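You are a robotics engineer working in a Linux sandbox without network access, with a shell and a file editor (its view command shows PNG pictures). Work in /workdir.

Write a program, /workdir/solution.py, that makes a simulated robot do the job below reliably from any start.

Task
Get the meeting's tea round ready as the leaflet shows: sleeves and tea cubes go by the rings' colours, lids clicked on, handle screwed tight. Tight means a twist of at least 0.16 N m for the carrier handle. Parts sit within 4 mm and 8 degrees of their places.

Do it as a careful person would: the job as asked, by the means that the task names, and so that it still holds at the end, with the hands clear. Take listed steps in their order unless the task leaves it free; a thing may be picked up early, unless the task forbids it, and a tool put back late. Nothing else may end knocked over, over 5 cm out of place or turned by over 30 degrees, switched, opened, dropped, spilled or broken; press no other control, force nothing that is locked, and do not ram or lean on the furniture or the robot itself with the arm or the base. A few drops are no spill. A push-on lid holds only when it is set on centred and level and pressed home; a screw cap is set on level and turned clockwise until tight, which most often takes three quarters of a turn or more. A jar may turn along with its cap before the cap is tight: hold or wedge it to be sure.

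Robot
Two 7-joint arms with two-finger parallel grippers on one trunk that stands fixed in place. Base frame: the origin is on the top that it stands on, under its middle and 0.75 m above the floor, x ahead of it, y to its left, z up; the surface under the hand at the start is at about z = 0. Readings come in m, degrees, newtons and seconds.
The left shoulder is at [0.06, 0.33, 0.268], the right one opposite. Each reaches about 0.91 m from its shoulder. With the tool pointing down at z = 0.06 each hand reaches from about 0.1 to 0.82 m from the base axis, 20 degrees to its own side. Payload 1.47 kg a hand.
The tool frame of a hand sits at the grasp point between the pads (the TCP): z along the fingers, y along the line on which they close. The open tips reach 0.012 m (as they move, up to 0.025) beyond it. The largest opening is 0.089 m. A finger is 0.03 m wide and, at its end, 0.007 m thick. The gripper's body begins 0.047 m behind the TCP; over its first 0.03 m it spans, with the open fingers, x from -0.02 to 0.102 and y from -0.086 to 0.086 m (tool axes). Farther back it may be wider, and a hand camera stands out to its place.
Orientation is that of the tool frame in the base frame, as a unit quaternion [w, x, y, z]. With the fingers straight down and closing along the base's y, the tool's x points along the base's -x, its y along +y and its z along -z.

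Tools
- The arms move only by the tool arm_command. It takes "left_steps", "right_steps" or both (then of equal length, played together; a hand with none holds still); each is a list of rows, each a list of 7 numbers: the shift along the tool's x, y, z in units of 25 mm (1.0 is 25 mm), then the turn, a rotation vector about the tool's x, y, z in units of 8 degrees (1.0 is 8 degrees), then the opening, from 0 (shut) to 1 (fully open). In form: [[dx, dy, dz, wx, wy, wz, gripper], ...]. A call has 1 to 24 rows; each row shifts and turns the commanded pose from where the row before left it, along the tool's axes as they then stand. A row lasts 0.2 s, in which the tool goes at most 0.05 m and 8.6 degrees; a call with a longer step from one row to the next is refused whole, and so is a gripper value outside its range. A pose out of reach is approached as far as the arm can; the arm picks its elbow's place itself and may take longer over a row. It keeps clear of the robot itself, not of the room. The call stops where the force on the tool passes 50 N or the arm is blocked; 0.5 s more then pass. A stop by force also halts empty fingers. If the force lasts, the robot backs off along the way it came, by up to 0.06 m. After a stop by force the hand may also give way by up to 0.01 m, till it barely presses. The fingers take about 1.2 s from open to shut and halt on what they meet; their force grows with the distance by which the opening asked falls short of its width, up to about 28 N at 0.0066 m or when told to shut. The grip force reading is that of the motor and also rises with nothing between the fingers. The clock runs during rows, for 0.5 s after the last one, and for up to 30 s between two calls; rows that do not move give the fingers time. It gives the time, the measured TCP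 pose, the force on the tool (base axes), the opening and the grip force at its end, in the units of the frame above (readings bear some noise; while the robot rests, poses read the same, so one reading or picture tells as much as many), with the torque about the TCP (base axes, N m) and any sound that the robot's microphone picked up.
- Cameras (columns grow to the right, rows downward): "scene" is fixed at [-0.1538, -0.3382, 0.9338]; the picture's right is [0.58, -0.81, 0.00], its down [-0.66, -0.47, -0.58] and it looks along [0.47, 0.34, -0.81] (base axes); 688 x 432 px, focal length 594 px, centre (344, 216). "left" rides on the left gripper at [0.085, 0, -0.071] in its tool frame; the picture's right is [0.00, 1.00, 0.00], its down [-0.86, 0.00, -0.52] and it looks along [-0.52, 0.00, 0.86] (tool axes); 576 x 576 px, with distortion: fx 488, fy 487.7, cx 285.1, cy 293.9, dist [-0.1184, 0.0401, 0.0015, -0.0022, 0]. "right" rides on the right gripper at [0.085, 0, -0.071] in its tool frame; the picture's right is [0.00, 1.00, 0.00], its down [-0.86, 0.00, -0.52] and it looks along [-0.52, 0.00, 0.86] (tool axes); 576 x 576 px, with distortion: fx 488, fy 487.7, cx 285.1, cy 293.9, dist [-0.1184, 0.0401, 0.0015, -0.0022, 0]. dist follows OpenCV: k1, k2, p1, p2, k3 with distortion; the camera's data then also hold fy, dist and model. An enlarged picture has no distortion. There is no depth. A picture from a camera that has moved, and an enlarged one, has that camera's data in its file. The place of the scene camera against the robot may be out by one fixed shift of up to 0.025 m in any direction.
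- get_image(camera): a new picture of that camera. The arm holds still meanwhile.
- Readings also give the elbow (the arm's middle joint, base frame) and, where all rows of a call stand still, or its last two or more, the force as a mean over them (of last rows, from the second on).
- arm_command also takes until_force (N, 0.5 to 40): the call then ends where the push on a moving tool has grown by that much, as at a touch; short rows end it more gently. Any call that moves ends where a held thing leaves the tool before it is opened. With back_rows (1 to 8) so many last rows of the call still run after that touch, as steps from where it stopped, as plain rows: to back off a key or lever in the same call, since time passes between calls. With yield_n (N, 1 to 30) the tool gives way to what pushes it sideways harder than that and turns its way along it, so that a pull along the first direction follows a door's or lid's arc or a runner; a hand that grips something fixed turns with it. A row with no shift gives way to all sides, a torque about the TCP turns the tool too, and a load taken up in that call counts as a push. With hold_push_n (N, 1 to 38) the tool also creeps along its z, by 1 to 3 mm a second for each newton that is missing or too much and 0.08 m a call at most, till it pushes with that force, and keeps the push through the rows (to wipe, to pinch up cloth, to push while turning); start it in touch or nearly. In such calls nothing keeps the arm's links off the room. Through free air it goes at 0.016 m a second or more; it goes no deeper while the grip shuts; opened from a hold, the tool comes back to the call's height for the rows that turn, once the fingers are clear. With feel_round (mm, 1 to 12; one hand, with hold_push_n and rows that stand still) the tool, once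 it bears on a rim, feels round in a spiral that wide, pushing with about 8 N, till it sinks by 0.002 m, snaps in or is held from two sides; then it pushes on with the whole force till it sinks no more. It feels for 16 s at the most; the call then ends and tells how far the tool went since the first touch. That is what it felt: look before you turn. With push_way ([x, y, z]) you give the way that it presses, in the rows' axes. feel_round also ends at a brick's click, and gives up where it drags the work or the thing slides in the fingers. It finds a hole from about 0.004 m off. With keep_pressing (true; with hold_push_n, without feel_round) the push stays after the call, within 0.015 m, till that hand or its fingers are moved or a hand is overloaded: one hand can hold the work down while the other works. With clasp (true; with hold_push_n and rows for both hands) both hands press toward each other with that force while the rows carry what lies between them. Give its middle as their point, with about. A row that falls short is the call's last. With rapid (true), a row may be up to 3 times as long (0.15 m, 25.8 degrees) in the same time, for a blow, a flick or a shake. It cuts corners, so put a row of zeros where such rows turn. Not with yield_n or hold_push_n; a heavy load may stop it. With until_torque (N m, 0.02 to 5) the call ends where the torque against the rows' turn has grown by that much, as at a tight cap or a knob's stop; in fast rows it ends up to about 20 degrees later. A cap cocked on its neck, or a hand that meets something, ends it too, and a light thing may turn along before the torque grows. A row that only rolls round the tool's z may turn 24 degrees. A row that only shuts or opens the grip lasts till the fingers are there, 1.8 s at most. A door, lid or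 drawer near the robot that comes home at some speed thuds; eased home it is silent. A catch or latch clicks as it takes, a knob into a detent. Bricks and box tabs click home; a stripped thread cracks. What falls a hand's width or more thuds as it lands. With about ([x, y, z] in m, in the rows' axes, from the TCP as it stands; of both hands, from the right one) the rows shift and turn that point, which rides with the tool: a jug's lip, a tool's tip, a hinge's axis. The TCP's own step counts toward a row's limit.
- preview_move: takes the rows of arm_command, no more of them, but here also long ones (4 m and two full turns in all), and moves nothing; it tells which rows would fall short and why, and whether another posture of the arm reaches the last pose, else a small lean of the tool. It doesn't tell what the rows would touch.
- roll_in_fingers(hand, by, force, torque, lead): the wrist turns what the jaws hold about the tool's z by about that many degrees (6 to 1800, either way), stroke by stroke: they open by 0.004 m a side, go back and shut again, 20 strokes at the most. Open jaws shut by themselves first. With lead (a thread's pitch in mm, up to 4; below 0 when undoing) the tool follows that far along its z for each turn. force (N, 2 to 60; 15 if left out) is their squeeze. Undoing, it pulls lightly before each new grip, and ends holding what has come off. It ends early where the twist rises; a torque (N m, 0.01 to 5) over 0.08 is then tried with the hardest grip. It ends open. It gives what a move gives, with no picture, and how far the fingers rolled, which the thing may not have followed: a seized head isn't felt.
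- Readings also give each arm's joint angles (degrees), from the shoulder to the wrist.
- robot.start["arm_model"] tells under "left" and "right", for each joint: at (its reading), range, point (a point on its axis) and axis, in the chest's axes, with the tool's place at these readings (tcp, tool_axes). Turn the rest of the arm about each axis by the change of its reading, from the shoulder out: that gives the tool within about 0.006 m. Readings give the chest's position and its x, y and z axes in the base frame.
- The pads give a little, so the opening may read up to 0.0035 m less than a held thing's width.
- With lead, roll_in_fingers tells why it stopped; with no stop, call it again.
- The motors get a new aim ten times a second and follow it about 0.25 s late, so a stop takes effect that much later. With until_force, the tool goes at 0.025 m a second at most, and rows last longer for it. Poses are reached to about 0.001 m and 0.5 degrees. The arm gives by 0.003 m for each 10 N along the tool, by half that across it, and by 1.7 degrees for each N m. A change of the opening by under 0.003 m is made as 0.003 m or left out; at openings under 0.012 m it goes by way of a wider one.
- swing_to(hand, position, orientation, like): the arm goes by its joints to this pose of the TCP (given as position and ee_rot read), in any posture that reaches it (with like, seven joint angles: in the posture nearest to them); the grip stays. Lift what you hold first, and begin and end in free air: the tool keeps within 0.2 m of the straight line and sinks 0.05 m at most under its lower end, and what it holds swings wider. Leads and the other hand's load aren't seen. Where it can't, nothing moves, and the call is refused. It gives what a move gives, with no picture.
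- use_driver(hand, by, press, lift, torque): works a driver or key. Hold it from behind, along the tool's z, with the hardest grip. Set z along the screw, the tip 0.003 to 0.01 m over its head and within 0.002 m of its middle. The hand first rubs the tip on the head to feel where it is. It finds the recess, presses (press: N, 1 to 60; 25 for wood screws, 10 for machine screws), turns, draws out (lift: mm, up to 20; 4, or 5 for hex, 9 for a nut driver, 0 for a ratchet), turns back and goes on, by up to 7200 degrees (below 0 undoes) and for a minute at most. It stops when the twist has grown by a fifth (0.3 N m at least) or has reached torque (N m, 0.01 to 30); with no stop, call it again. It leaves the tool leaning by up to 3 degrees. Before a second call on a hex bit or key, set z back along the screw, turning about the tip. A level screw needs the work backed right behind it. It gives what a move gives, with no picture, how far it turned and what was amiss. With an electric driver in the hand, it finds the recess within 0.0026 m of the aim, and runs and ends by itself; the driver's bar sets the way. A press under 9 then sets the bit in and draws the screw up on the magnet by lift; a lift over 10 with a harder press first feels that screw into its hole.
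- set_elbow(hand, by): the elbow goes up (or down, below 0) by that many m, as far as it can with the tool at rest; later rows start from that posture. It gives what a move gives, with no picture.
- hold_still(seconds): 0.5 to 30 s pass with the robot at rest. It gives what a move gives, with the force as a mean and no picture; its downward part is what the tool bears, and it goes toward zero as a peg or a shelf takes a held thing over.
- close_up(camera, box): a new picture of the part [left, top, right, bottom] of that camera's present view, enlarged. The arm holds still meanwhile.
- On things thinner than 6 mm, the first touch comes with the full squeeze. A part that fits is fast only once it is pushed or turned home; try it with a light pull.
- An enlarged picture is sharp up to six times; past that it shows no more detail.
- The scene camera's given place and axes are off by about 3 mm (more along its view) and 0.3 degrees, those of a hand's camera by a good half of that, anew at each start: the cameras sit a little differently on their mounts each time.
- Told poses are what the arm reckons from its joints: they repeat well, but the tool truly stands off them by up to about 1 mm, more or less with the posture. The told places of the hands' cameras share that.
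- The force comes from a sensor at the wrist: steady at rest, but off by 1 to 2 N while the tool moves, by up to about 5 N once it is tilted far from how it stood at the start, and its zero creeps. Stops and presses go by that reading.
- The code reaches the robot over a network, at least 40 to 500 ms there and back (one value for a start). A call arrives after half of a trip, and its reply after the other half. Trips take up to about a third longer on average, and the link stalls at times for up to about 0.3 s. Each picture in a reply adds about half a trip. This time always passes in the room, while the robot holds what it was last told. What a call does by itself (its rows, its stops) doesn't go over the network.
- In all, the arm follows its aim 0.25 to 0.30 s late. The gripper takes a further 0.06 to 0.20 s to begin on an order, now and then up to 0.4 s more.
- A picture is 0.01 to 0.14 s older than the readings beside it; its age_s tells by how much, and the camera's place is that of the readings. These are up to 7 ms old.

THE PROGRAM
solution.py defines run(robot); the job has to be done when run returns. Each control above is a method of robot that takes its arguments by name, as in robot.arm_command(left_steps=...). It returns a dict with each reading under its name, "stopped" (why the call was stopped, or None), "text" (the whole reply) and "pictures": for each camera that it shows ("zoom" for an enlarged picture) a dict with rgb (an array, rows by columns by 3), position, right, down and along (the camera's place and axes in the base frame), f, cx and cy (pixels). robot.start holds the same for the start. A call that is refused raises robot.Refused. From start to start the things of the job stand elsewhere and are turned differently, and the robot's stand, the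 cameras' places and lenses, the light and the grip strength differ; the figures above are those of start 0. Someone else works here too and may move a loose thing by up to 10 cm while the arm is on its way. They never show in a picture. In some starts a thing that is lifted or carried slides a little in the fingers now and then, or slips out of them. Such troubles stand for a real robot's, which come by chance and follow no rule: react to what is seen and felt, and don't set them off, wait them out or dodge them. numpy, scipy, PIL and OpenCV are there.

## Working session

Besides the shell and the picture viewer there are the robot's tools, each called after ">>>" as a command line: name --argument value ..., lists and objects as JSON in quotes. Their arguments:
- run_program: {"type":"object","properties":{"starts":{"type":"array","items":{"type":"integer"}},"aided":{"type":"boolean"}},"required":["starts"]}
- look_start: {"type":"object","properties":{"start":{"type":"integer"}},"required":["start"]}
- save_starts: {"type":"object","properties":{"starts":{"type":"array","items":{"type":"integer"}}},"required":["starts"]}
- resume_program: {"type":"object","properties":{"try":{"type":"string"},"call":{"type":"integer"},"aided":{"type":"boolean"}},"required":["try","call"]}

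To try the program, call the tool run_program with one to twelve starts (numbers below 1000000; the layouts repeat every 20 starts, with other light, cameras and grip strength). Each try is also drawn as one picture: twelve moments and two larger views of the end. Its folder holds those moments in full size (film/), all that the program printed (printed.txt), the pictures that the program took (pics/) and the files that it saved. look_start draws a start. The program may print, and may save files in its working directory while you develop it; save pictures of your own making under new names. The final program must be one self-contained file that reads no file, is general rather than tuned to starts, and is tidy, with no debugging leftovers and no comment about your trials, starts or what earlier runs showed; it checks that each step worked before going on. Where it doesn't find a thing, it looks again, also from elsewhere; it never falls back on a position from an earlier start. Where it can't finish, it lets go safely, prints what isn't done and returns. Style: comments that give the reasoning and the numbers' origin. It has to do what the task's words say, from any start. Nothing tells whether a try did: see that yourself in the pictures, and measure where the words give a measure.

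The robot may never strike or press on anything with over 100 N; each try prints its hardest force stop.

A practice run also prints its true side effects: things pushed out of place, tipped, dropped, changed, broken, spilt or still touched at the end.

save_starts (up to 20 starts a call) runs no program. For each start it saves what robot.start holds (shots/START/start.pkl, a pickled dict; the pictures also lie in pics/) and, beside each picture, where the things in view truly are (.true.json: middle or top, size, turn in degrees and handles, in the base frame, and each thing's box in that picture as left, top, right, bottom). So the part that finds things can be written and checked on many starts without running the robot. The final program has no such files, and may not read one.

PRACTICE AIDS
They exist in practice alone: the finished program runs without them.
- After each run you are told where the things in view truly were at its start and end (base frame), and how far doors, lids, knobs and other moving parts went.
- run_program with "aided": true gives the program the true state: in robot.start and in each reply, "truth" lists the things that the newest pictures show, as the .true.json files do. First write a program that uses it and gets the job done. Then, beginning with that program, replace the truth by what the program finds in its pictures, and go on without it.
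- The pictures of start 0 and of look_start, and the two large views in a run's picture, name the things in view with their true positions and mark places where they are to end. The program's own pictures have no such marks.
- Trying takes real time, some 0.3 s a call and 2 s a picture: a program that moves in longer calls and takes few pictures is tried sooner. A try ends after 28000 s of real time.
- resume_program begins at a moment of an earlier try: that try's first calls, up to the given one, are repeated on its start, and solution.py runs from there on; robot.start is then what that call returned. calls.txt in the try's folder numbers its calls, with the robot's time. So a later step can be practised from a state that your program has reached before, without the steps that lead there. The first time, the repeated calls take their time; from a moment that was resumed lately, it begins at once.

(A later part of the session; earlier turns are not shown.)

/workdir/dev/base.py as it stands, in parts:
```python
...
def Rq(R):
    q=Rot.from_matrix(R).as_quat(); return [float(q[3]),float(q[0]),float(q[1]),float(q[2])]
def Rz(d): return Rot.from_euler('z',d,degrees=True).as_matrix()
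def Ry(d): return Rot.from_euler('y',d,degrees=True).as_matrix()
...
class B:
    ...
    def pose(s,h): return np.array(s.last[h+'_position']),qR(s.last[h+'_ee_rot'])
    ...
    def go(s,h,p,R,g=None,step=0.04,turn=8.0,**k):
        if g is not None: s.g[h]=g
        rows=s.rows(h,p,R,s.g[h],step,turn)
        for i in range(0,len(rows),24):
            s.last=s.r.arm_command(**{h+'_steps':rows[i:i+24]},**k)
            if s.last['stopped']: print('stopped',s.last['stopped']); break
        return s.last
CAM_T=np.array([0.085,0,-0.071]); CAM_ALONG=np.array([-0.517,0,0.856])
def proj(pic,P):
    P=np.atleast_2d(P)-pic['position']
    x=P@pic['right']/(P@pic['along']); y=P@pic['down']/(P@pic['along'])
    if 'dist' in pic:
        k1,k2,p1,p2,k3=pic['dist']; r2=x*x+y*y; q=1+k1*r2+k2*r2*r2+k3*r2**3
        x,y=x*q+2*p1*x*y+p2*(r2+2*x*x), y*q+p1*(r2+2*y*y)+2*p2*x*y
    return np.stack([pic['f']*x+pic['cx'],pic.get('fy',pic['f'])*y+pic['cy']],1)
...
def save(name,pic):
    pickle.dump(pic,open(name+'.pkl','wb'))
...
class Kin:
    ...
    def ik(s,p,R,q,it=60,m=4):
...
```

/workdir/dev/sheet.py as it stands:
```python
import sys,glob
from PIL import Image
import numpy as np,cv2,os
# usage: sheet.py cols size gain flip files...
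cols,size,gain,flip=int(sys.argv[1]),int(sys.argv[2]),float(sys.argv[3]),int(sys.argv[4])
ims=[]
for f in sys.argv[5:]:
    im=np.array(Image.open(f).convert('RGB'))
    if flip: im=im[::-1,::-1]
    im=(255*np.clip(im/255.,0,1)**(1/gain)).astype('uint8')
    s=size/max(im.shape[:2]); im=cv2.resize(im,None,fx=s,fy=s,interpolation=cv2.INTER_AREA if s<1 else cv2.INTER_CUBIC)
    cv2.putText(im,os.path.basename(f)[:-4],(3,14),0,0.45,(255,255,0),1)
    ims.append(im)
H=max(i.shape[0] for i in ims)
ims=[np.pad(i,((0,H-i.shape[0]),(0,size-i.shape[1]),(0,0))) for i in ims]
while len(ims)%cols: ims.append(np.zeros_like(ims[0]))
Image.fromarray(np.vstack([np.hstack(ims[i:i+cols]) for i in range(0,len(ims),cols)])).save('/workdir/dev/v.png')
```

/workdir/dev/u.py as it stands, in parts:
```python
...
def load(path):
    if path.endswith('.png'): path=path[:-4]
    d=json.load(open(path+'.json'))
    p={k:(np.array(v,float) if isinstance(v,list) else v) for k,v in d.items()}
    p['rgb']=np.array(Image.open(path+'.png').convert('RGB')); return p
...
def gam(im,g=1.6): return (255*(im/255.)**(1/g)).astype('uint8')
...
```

```bash
cd /workdir; head -30 runs/006_start9/printed.txt | cut -c1-420 | sed 's/left hand would fall short//; s/(1 is at the shoulder)//; s/another posture of the arm reaches the last pose/OTHER/; s/no clear posture reaches the last pose from here/NONE/'; python3 dev/sheet.py 3 480 1.8 1 runs/006_start9/pics/0[0-9][1-9]_left.png  runs/006_start9/pics/0[1-9]0_left.png 2>&1 | tail -1;  ls runs/006_start9/pics/*.png | xargs -n1 basename | tr '\n' ' '
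```

```text
{'stopped': None, 'text': ": row 2 (row 2: the arm would meet the robot's body; short by 0.08 m and 0.0 degrees; NONE; it does with the tool turned by [-15.0, 3.0, 0.0] degrees about the base axes)", 'left hand would fall short': "row 2 (row 2: the arm would meet the robot's body; short by 0.08 m and 0.0 degrees; no clear posture reaches the last p
[0.178, 0.365, 0.06] -170 : row 1, 2 (row 1: joint 2, 7 at its end ; short by 0.157 m and 85.0 degrees; NONE; it does with the tool turned by [-12.0, 9.0, 0.0] degr
[0.178, 0.365, 0.06] -120 : row 1, 2 (row 1: joint 2, 7 at its end ; short by 0.102 m and 39.0 degrees; OTHER)
[0.178, 0.365, 0.06] -80 : row 1, 2 (row 1: joint 2, 7 at its end ; short by 0.042 m and 11.0 degrees; NONE)
[0.178, 0.365, 0.06] 0 : row 1, 2 (row 1: the arm would meet the robot's body; short by 0.063 m and 0.0 degrees; NONE; it does with the tool turned by [-21.0, 21.0, 0.0] degrees about
[0.178, 0.365, 0.06] 80 : row 1, 2 (row 1: the arm would meet the robot's body; short by 0.032 m and 8.0 degrees; NONE)
[0.178, 0.365, 0.06] 120 : row 1, 2 (row 1: the arm would meet the robot's body; short by 0.037 m and 15.0 degrees; NONE)
[0.178, 0.365, 0.06] 170 : row 2 (row 2: the arm would meet the robot's body; short by 0.08 m and 0.0 degrees; NONE; it does with the tool turned by [-15.0, 3.0, 0.0] degrees about the 
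[0.164, 0.309, 0.02] -170 : row 1, 2 (row 1: joint 2, 7 at its end ; short by 0.143 m and 77.0 degrees; NONE; it does with the tool turned by [9.0, 12.0, 0.0] degre
[0.164, 0.309, 0.02] -120 : row 1, 2 (row 1: joint 2, 7 at its end ; short by 0.074 m and 29.0 degrees; NONE)
[0.164, 0.309, 0.02] -80 : row 1, 2 (row 1: the arm would meet the robot's body; short by 0.042 m and 11.0 degrees; NONE)
[0.164, 0.309, 0.02] 0 : row 1, 2 (row 1: the arm would meet the robot's body; short by 0.07 m and 0.0 degrees; NONE)
[0.164, 0.309, 0.02] 80 : row 1, 2 (row 1: the arm would meet the robot's body; short by 0.042 m and 11.0 degrees; NONE)
[0.164, 0.309, 0.02] 120 : row 1, 2 (row 1: the arm would meet the robot's body; short by 0.028 m and 11.0 degrees; NONE)
[0.164, 0.309, 0.02] 170 : row 1, 2 (row 1: the arm would meet the robot's body; short by 0.018 m and 10.0 degrees; NONE; it does with the tool turned by [3.0, 15.0, 0.0] degrees about 
[0.206, 0.212, 0.02] -170 : row 1, 2 (row 1: joint 2, 7 at its end ; short by 0.116 m and 71.0 degrees; OTHER)
[0.206, 0.212, 0.02] -120 : row 1, 2 (row 1: joint 2, 7 at its end ; short by 0.024 m and 11.0 degrees; OTHER)
[0.206, 0.212, 0.02] -80 every row is in reach
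[0.206, 0.212, 0.02] 0 every row is in reach
[0.206, 0.212, 0.02] 80 every row is in reach
[0.206, 0.212, 0.02] 120 every row is in reach
[0.206, 0.212, 0.02] 170 every row is in reach
[0.247, 0.338, 0.02] -170 : row 1, 2 (row 1: joint 2, 7 at its end ; short by 0.126 m and 88.0 degrees; OTHER)
[0.247, 0.338, 0.02] -120 : row 1, 2 (row 1: joint 2, 7 at its end ; short by 0.08 m and 39.0 degrees; OTHER)
[0.247, 0.338, 0.02] -80 : row 1, 2 (row 1: joint 2, 7 at its end ; short by 0.017 m and 6.0 degrees; OTHER)
[0.247, 0.338, 0.02] 0 every row is in reach
[0.247, 0.338, 0.02] 80 every row is in reach
[0.247, 0.338, 0.02] 120 every row is in reach
[0.247, 0.338, 0.02] 170 every row is in reach
[0.133, 0.249, 0.02] -170 : row 1, 2 (row 1: joint 2, 7 at its end ; short by 0.131 m and 66.0 degrees; NONE)
FileNotFoundError: [Errno 2] No such file or directory: 'runs/006_start9/pics/0[1-9]0_left.png'
000_left.png 000_right.png 000_scene.png 041_left.png 046_left.png 048_left.png 051_left.png 053_left.png 
```

```bash
cd /workdir; python3 dev/sheet.py 3 576 2.2 1 runs/006_start9/pics/0{41,46,48,51,53}_left.png runs/006_start9/film/11*
```

```text
(no output)
```

View /workdir/dev/v.png

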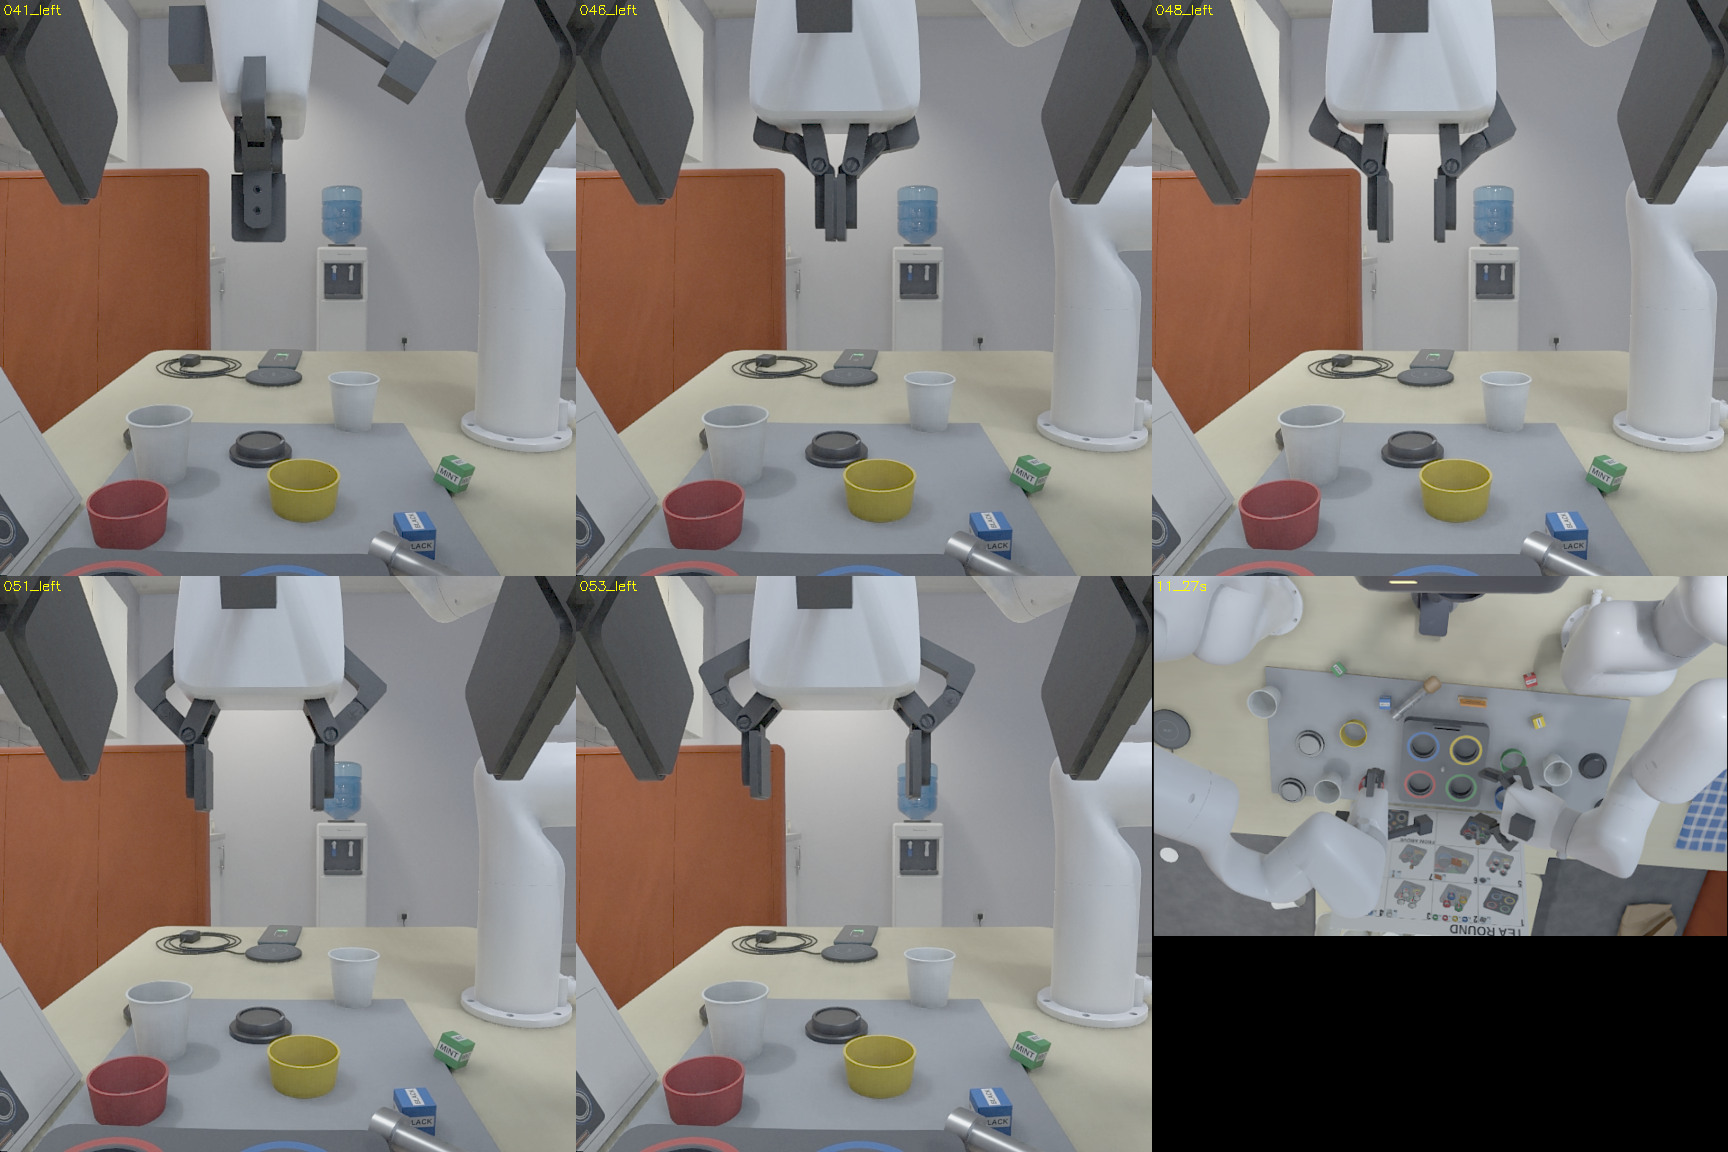

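```bash
cd /workdir; cat > dev/m3.py <<'E'
from u import *
ims=[]
for n,yaw in (('041',0),('046',-90),('048',-90),('051',-90),('053',-90)):
    p=load(f'runs/006_start9/pics/{n}_left'); 
    # orthographic patch in the plane through the TCP, 5 px per mm
    a,b=np.meshgrid(np.arange(-0.03 if n!='041' else -0.04,0.092 if n!='041' else 0.115,0.00025),np.arange(-0.13,0.035,0.00025))
    X=np.stack([0.35-a,-0.08+(0.008 if n!='041' else 0.02)+0*a,0.25-b],-1)
    uv=proj(p,X.reshape(-1,3)).reshape(*a.shape,2).astype('f4')-0.5
    im=gam(cv2.remap(p['rgb'],uv,None,cv2.INTER_CUBIC),2.2)
    for v in range(-120,40,10):
        y=int((v/1000+0.13)/0.00025); cv2.line(im,(0,y),(im.shape[1],y),(255,0,0) if v==0 else (0,200,0),1); cv2.putText(im,str(v),(0,y),0,0.4,(255,255,0))
    for v in range(-20,120,10):
        x=int((v/1000-a[0,0])/0.00025); cv2.line(im,(x,0),(x,im.shape[0]),(255,0,0) if v==0 else (0,200,0),1); cv2.putText(im,str(v),(x,655),0,0.4,(255,255,0))
    ims.append(im)
Image.fromarray(np.hstack([ims[0],ims[2],ims[3]])).save('dev/v.png')
E
python3 dev/m3.py
cat dev/base.py > solution.py; cat >> solution.py <<'E'
D0=np.diag([1.,-1,-1])
def TR(yaw,pitch=0): return Rz(yaw)@D0@Ry(pitch)
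def run(robot):
    b=B(robot); t0=time.time(); K={h:Kin(robot.start,h) for h in('left','right')}
    card=[t for t in robot.start['truth'] if t['name']=='room card'][0]['centre']; c=np.array([card[0]+0.16,card[1]-0.05,0])
    pickle.dump(robot.start,open('start.pkl','wb')); log=[]
    def swing(h,p,R):
        s=1 if h=='left' else -1
        az=np.degrees(np.arctan2(p[1]-0.33*s,p[0]-0.06)); psi=(np.degrees(np.arctan2(R[1,0],R[0,0]))-az+180)%360-180
        q=K[h].ik(np.array(p),R,[-s*az,0,0,120,0,60,s*psi])
        try: b.last=robot.swing_to(hand=h,position=list(map(float,p)),orientation=Rq(R),**({'like':list(map(float,q))} if q is not None else {}))
        except robot.Refused as e: print('refused',h,p,e); return
        print(h,np.round(p,2),None if q is None else np.round(q),b.last[h+'_joint angles'],b.last['stopped'],b.last['clock'],file=open('log.txt','a'))
    def snap(h):
        st=robot.hold_still(seconds=0.5); b.last=st
        log.append((h,robot.get_image(camera=h)['pictures'][h],{k:v for k,v in st.items() if k!='truth'}))
    for h,s,o in (('left',1,'right'),('right',-1,'left')):
        swing(o,[0.25,-s*0.58,0.32],TR(-s*20))
        for x,y in ((0.40,0.42),(0.25,0.36),(0.22,0.08),(0.40,0.14)):
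            R=TR(-s*90,31); swing(h,np.array([x,s*y,0.44])-R@CAM_T,R); snap(h)
        az=np.degrees(np.arctan2(c[1]-0.33*s,c[0]-0.06))
        for psi in (-130,-45,45,130):
            R=TR(az+s*psi); swing(h,c+[0,0,0.2]+R[:,0]*0.03,R); snap(h)
    pickle.dump(log,open('views.pkl','wb'))
    r=b.go('right',b.pose('right')[0]+[0,-0.2,0],b.pose('right')[1],step=0.05); a=r['right_position']
    r=robot.arm_command(right_steps=[[0,0,0,0,0,0,1]]*5); print(a,r['right_position'],c,round(time.time()-t0),file=open('log.txt','a'))
E
```

```text
(no output)
```

View /workdir/dev/v.png

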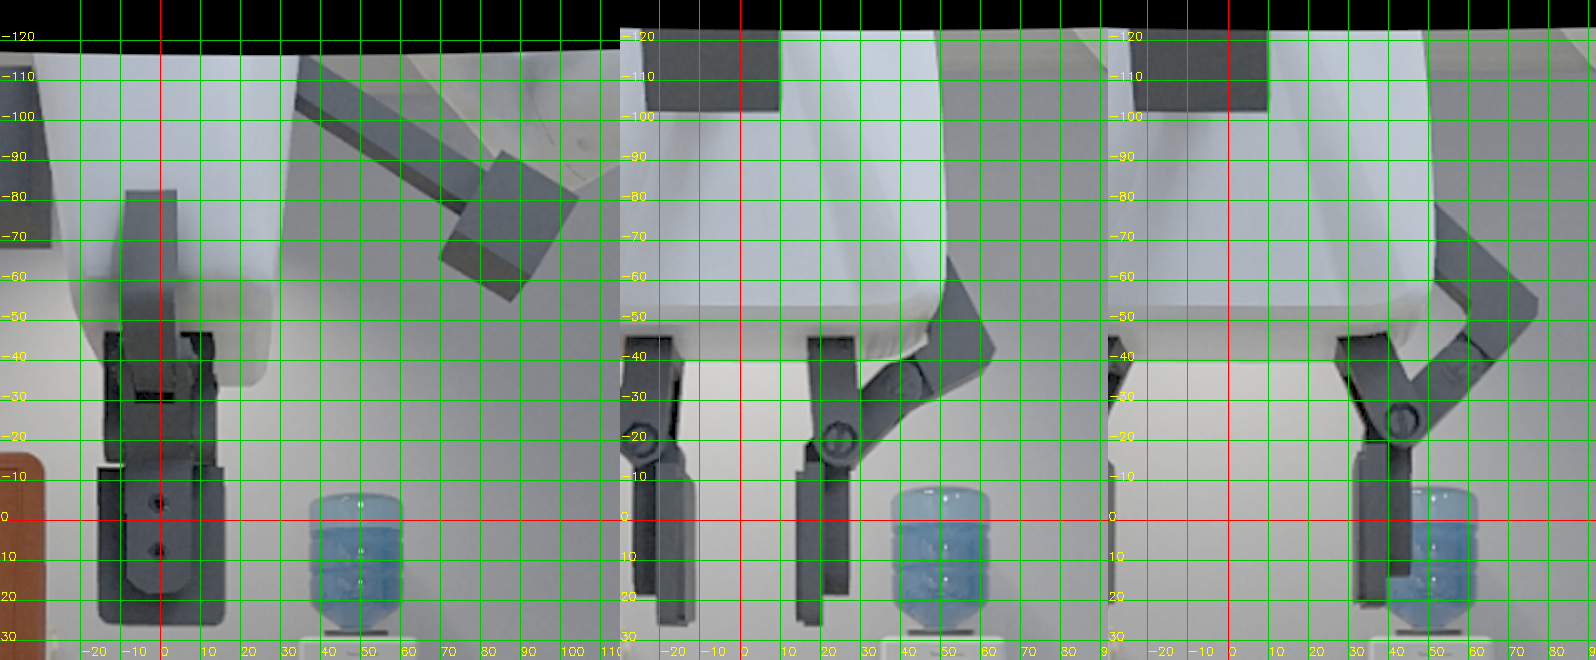

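>>> run_program --starts '[7]' --aided true

```text
start 7: the program ran to its end; ended at 92 s after 52 calls; force stops 0; side effects: none; picture: runs/007_start7/film.png
truly, at the start (base frame, m): green cup sleeve middle [0.361, 0.237, 0.022], turned -59.0 degrees; small tea cup middle [0.452, 0.305, 0.038], turned -90.0 degrees; green tea cube middle [0.231, -0.2, 0.02], turned -152.0 degrees; red cup sleeve middle [0.452, -0.11, 0.022], turned -90.0 degrees; small tea cup middle [0.247, -0.297, 0.038], turned 175.0 degrees; red tea cube middle [0.286, 0.243, 0.02], turned 139.0 degrees; yellow cup sleeve middle [0.362, -0.165, 0.022], turned 106.0 degrees; small tea cup middle [0.178, 0.365, 0.035], turned -98.0 degrees; yellow tea cube middle [0.262, 0.351, 0.02], turned -143.0 degrees; blue cup sleeve middle [0.452, 0.21, 0.022], turned -90.0 degrees; small tea cup middle [0.18, -0.12, 0.036], turned 105.0 degrees; blue tea cube middle [0.272, -0.154, 0.02], turned 163.0 degrees; room card middle [0.222, 0.1, 0.031], turned -90.0 degrees; cup lid middle [0.513, 0.419, 0.015], turned -122.0 degrees; cup lid middle [0.509, -0.358, 0.013], turned -160.0 degrees; cup lid middle [0.357, 0.4, 0.017], turned -90.0 degrees
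truly, at the end (base frame, m): green cup sleeve middle [0.361, 0.237, 0.022], turned -59.0 degrees; small tea cup middle [0.452, 0.305, 0.038], turned -90.0 degrees; green tea cube middle [0.231, -0.2, 0.02], turned -152.0 degrees; red cup sleeve middle [0.452, -0.11, 0.022], turned -90.0 degrees; small tea cup middle [0.247, -0.297, 0.038], turned 175.0 degrees; red tea cube middle [0.286, 0.243, 0.02], turned 139.0 degrees; yellow cup sleeve middle [0.362, -0.165, 0.022], turned 106.0 degrees; yellow tea cube middle [0.262, 0.351, 0.02], turned -143.0 degrees; blue cup sleeve middle [0.452, 0.21, 0.022], turned -90.0 degrees; small tea cup middle [0.18, -0.12, 0.036], turned 105.0 degrees; blue tea cube middle [0.272, -0.154, 0.02], turned 163.0 degrees; room card middle [0.222, 0.1, 0.031], turned -90.0 degrees; cup lid middle [0.513, 0.419, 0.015], turned -122.0 degrees; cup lid middle [0.509, -0.358, 0.013], turned -160.0 degrees; cup lid middle [0.357, 0.4, 0.017], turned -90.0 degrees; cup lid middle [0.348, -0.329, 0.017], turned 127.0 degrees
```

```bash
cd /workdir; cat runs/007_start7/log.txt; python3 dev/sheet.py 4 420 1.3 0 $(ls runs/007_start7/pics/*.png | grep -v 000_ | sed -n '1,4p;9,16p')
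```

```text
right [ 0.25 -0.58  0.32] [-53. -32.  -0. 131.  -0.  81. -33.] [-50.9, -32.3, -1.4, 131.2, -0.8, 81.2, -31.7] None 3.4
left [0.4  0.46 0.34] [ -27.  -10.   -9.  112.   23.   97. -127.] [-25.9, -10.4, -10.2, 112.1, 23.0, 96.4, -126.8] None 6.2
left [0.25 0.4  0.34] [ -27.  -42.  -14.  136.   16.  103. -124.] [-27.0, -41.5, -13.7, 135.6, 16.3, 103.5, -124.4] None 11.0
left [0.22 0.12 0.34] [ 49. -64. -10. 153.  14.  69. -49.] [48.8, -63.4, -9.7, 153.0, 14.2, 68.8, -49.7] None 15.8
left [0.4  0.18 0.34] [ 20. -28. -11. 131.  27.  72. -87.] [20.2, -27.8, -10.9, 131.1, 26.6, 72.2, -86.9] None 20.8
left [0.35 0.05 0.2 ] [  44.  -10.    0.  132.   -0.   57. -127.] [41.8, -10.1, 2.2, 132.7, 0.6, 57.1, -127.4] None 25.7
left [0.38 0.02 0.2 ] [ 44.  -2.   0. 124.  -0.  58. -42.] [36.4, -2.3, 7.2, 124.2, 0.3, 58.1, -42.5] None 30.6
left [0.41 0.05 0.2 ] [ 38.  -2.   0. 124.  -0.  58.  42.] [31.2, -2.2, 6.8, 124.2, 0.6, 58.0, 41.6] None 35.6
left [0.38 0.08 0.2 ] [ 38. -10.   0. 132.  -0.  57. 127.] [33.1, -10.1, 4.4, 132.6, 0.9, 57.3, 126.2] None 40.5
left [0.25 0.58 0.32] [-53. -32.   0. 131.   0.  81. -33.] [-50.7, -32.3, -1.7, 131.2, -0.7, 81.1, -31.7] None 46.9
right [ 0.4  -0.46  0.34] [ -27.  -10.   -9.  112.   23.   97. -127.] [-25.8, -10.1, -10.3, 112.0, 23.1, 96.6, -127.1] None 50.0
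right [ 0.25 -0.4   0.34] [ -27.  -42.  -14.  136.   16.  103. -124.] [-27.2, -41.5, -13.2, 135.4, 16.3, 103.6, -124.3] None 54.8
right [ 0.22 -0.12  0.34] [ 49. -64. -10. 153.  14.  69. -49.] [49.1, -63.3, -9.9, 152.9, 14.1, 69.0, -49.6] None 59.6
right [ 0.4  -0.18  0.34] [ 20. -28. -11. 131.  27.  72. -87.] [20.2, -27.8, -10.9, 131.2, 26.6, 72.1, -87.1] None 64.5
right [0.35 0.05 0.2 ] [  52.    3.   -0.  118.   -0.   59. -127.] [47.6, 3.6, 5.1, 117.5, -0.5, 59.1, -126.7] None 68.6
right [0.38 0.08 0.2 ] [ 52.  11.  -0. 108.   0.  61. -43.] [50.1, 11.0, 2.2, 108.1, -0.6, 61.1, -42.3] None 73.6
right [0.41 0.05 0.2 ] [ 47.  11.  -0. 108.   0.  61.  43.] [47.3, 10.9, 0.2, 108.3, -0.2, 60.8, 43.1] None 78.7
right [0.39 0.02 0.2 ] [ 47.   3.  -0. 118.  -0.  59. 127.] [50.2, 3.5, -3.3, 117.6, 0.3, 59.0, 127.1] None 83.8
[0.3872, -0.179, 0.2] [0.3873, -0.18, 0.1998] [0.382 0.05  0.   ] 90
```

View /workdir/dev/v.png

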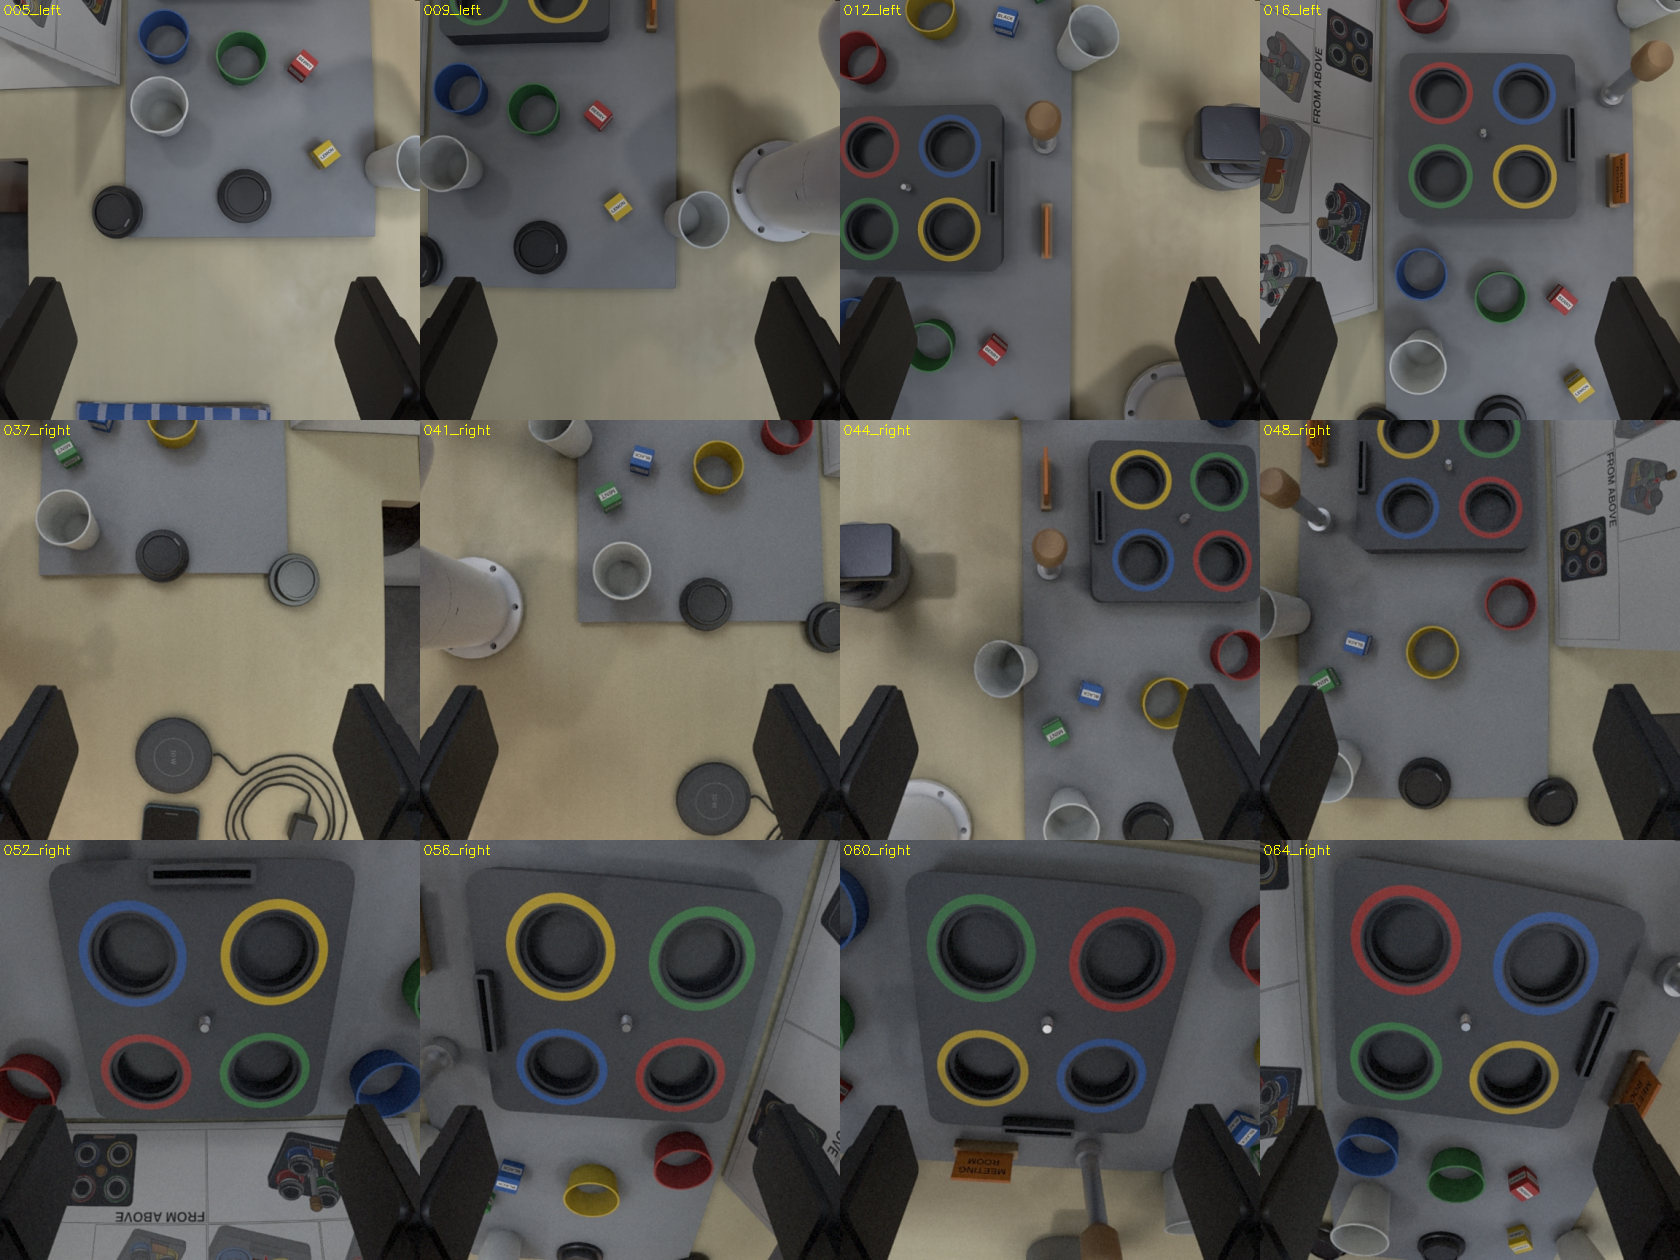

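```bash
cd /workdir; sed -i 's/for x,y in ((0.40,0.42),(0.25,0.36),(0.22,0.08),(0.40,0.14)):/for x,y in ((0.42,0.34),(0.24,0.32),(0.20,0.08),(0.40,0.12)):/; s/np.array(\[x,s\*y,0.44\])/np.array([x,c[1]+s*y,0.44])/' solution.py
```

```text
(no output)
```

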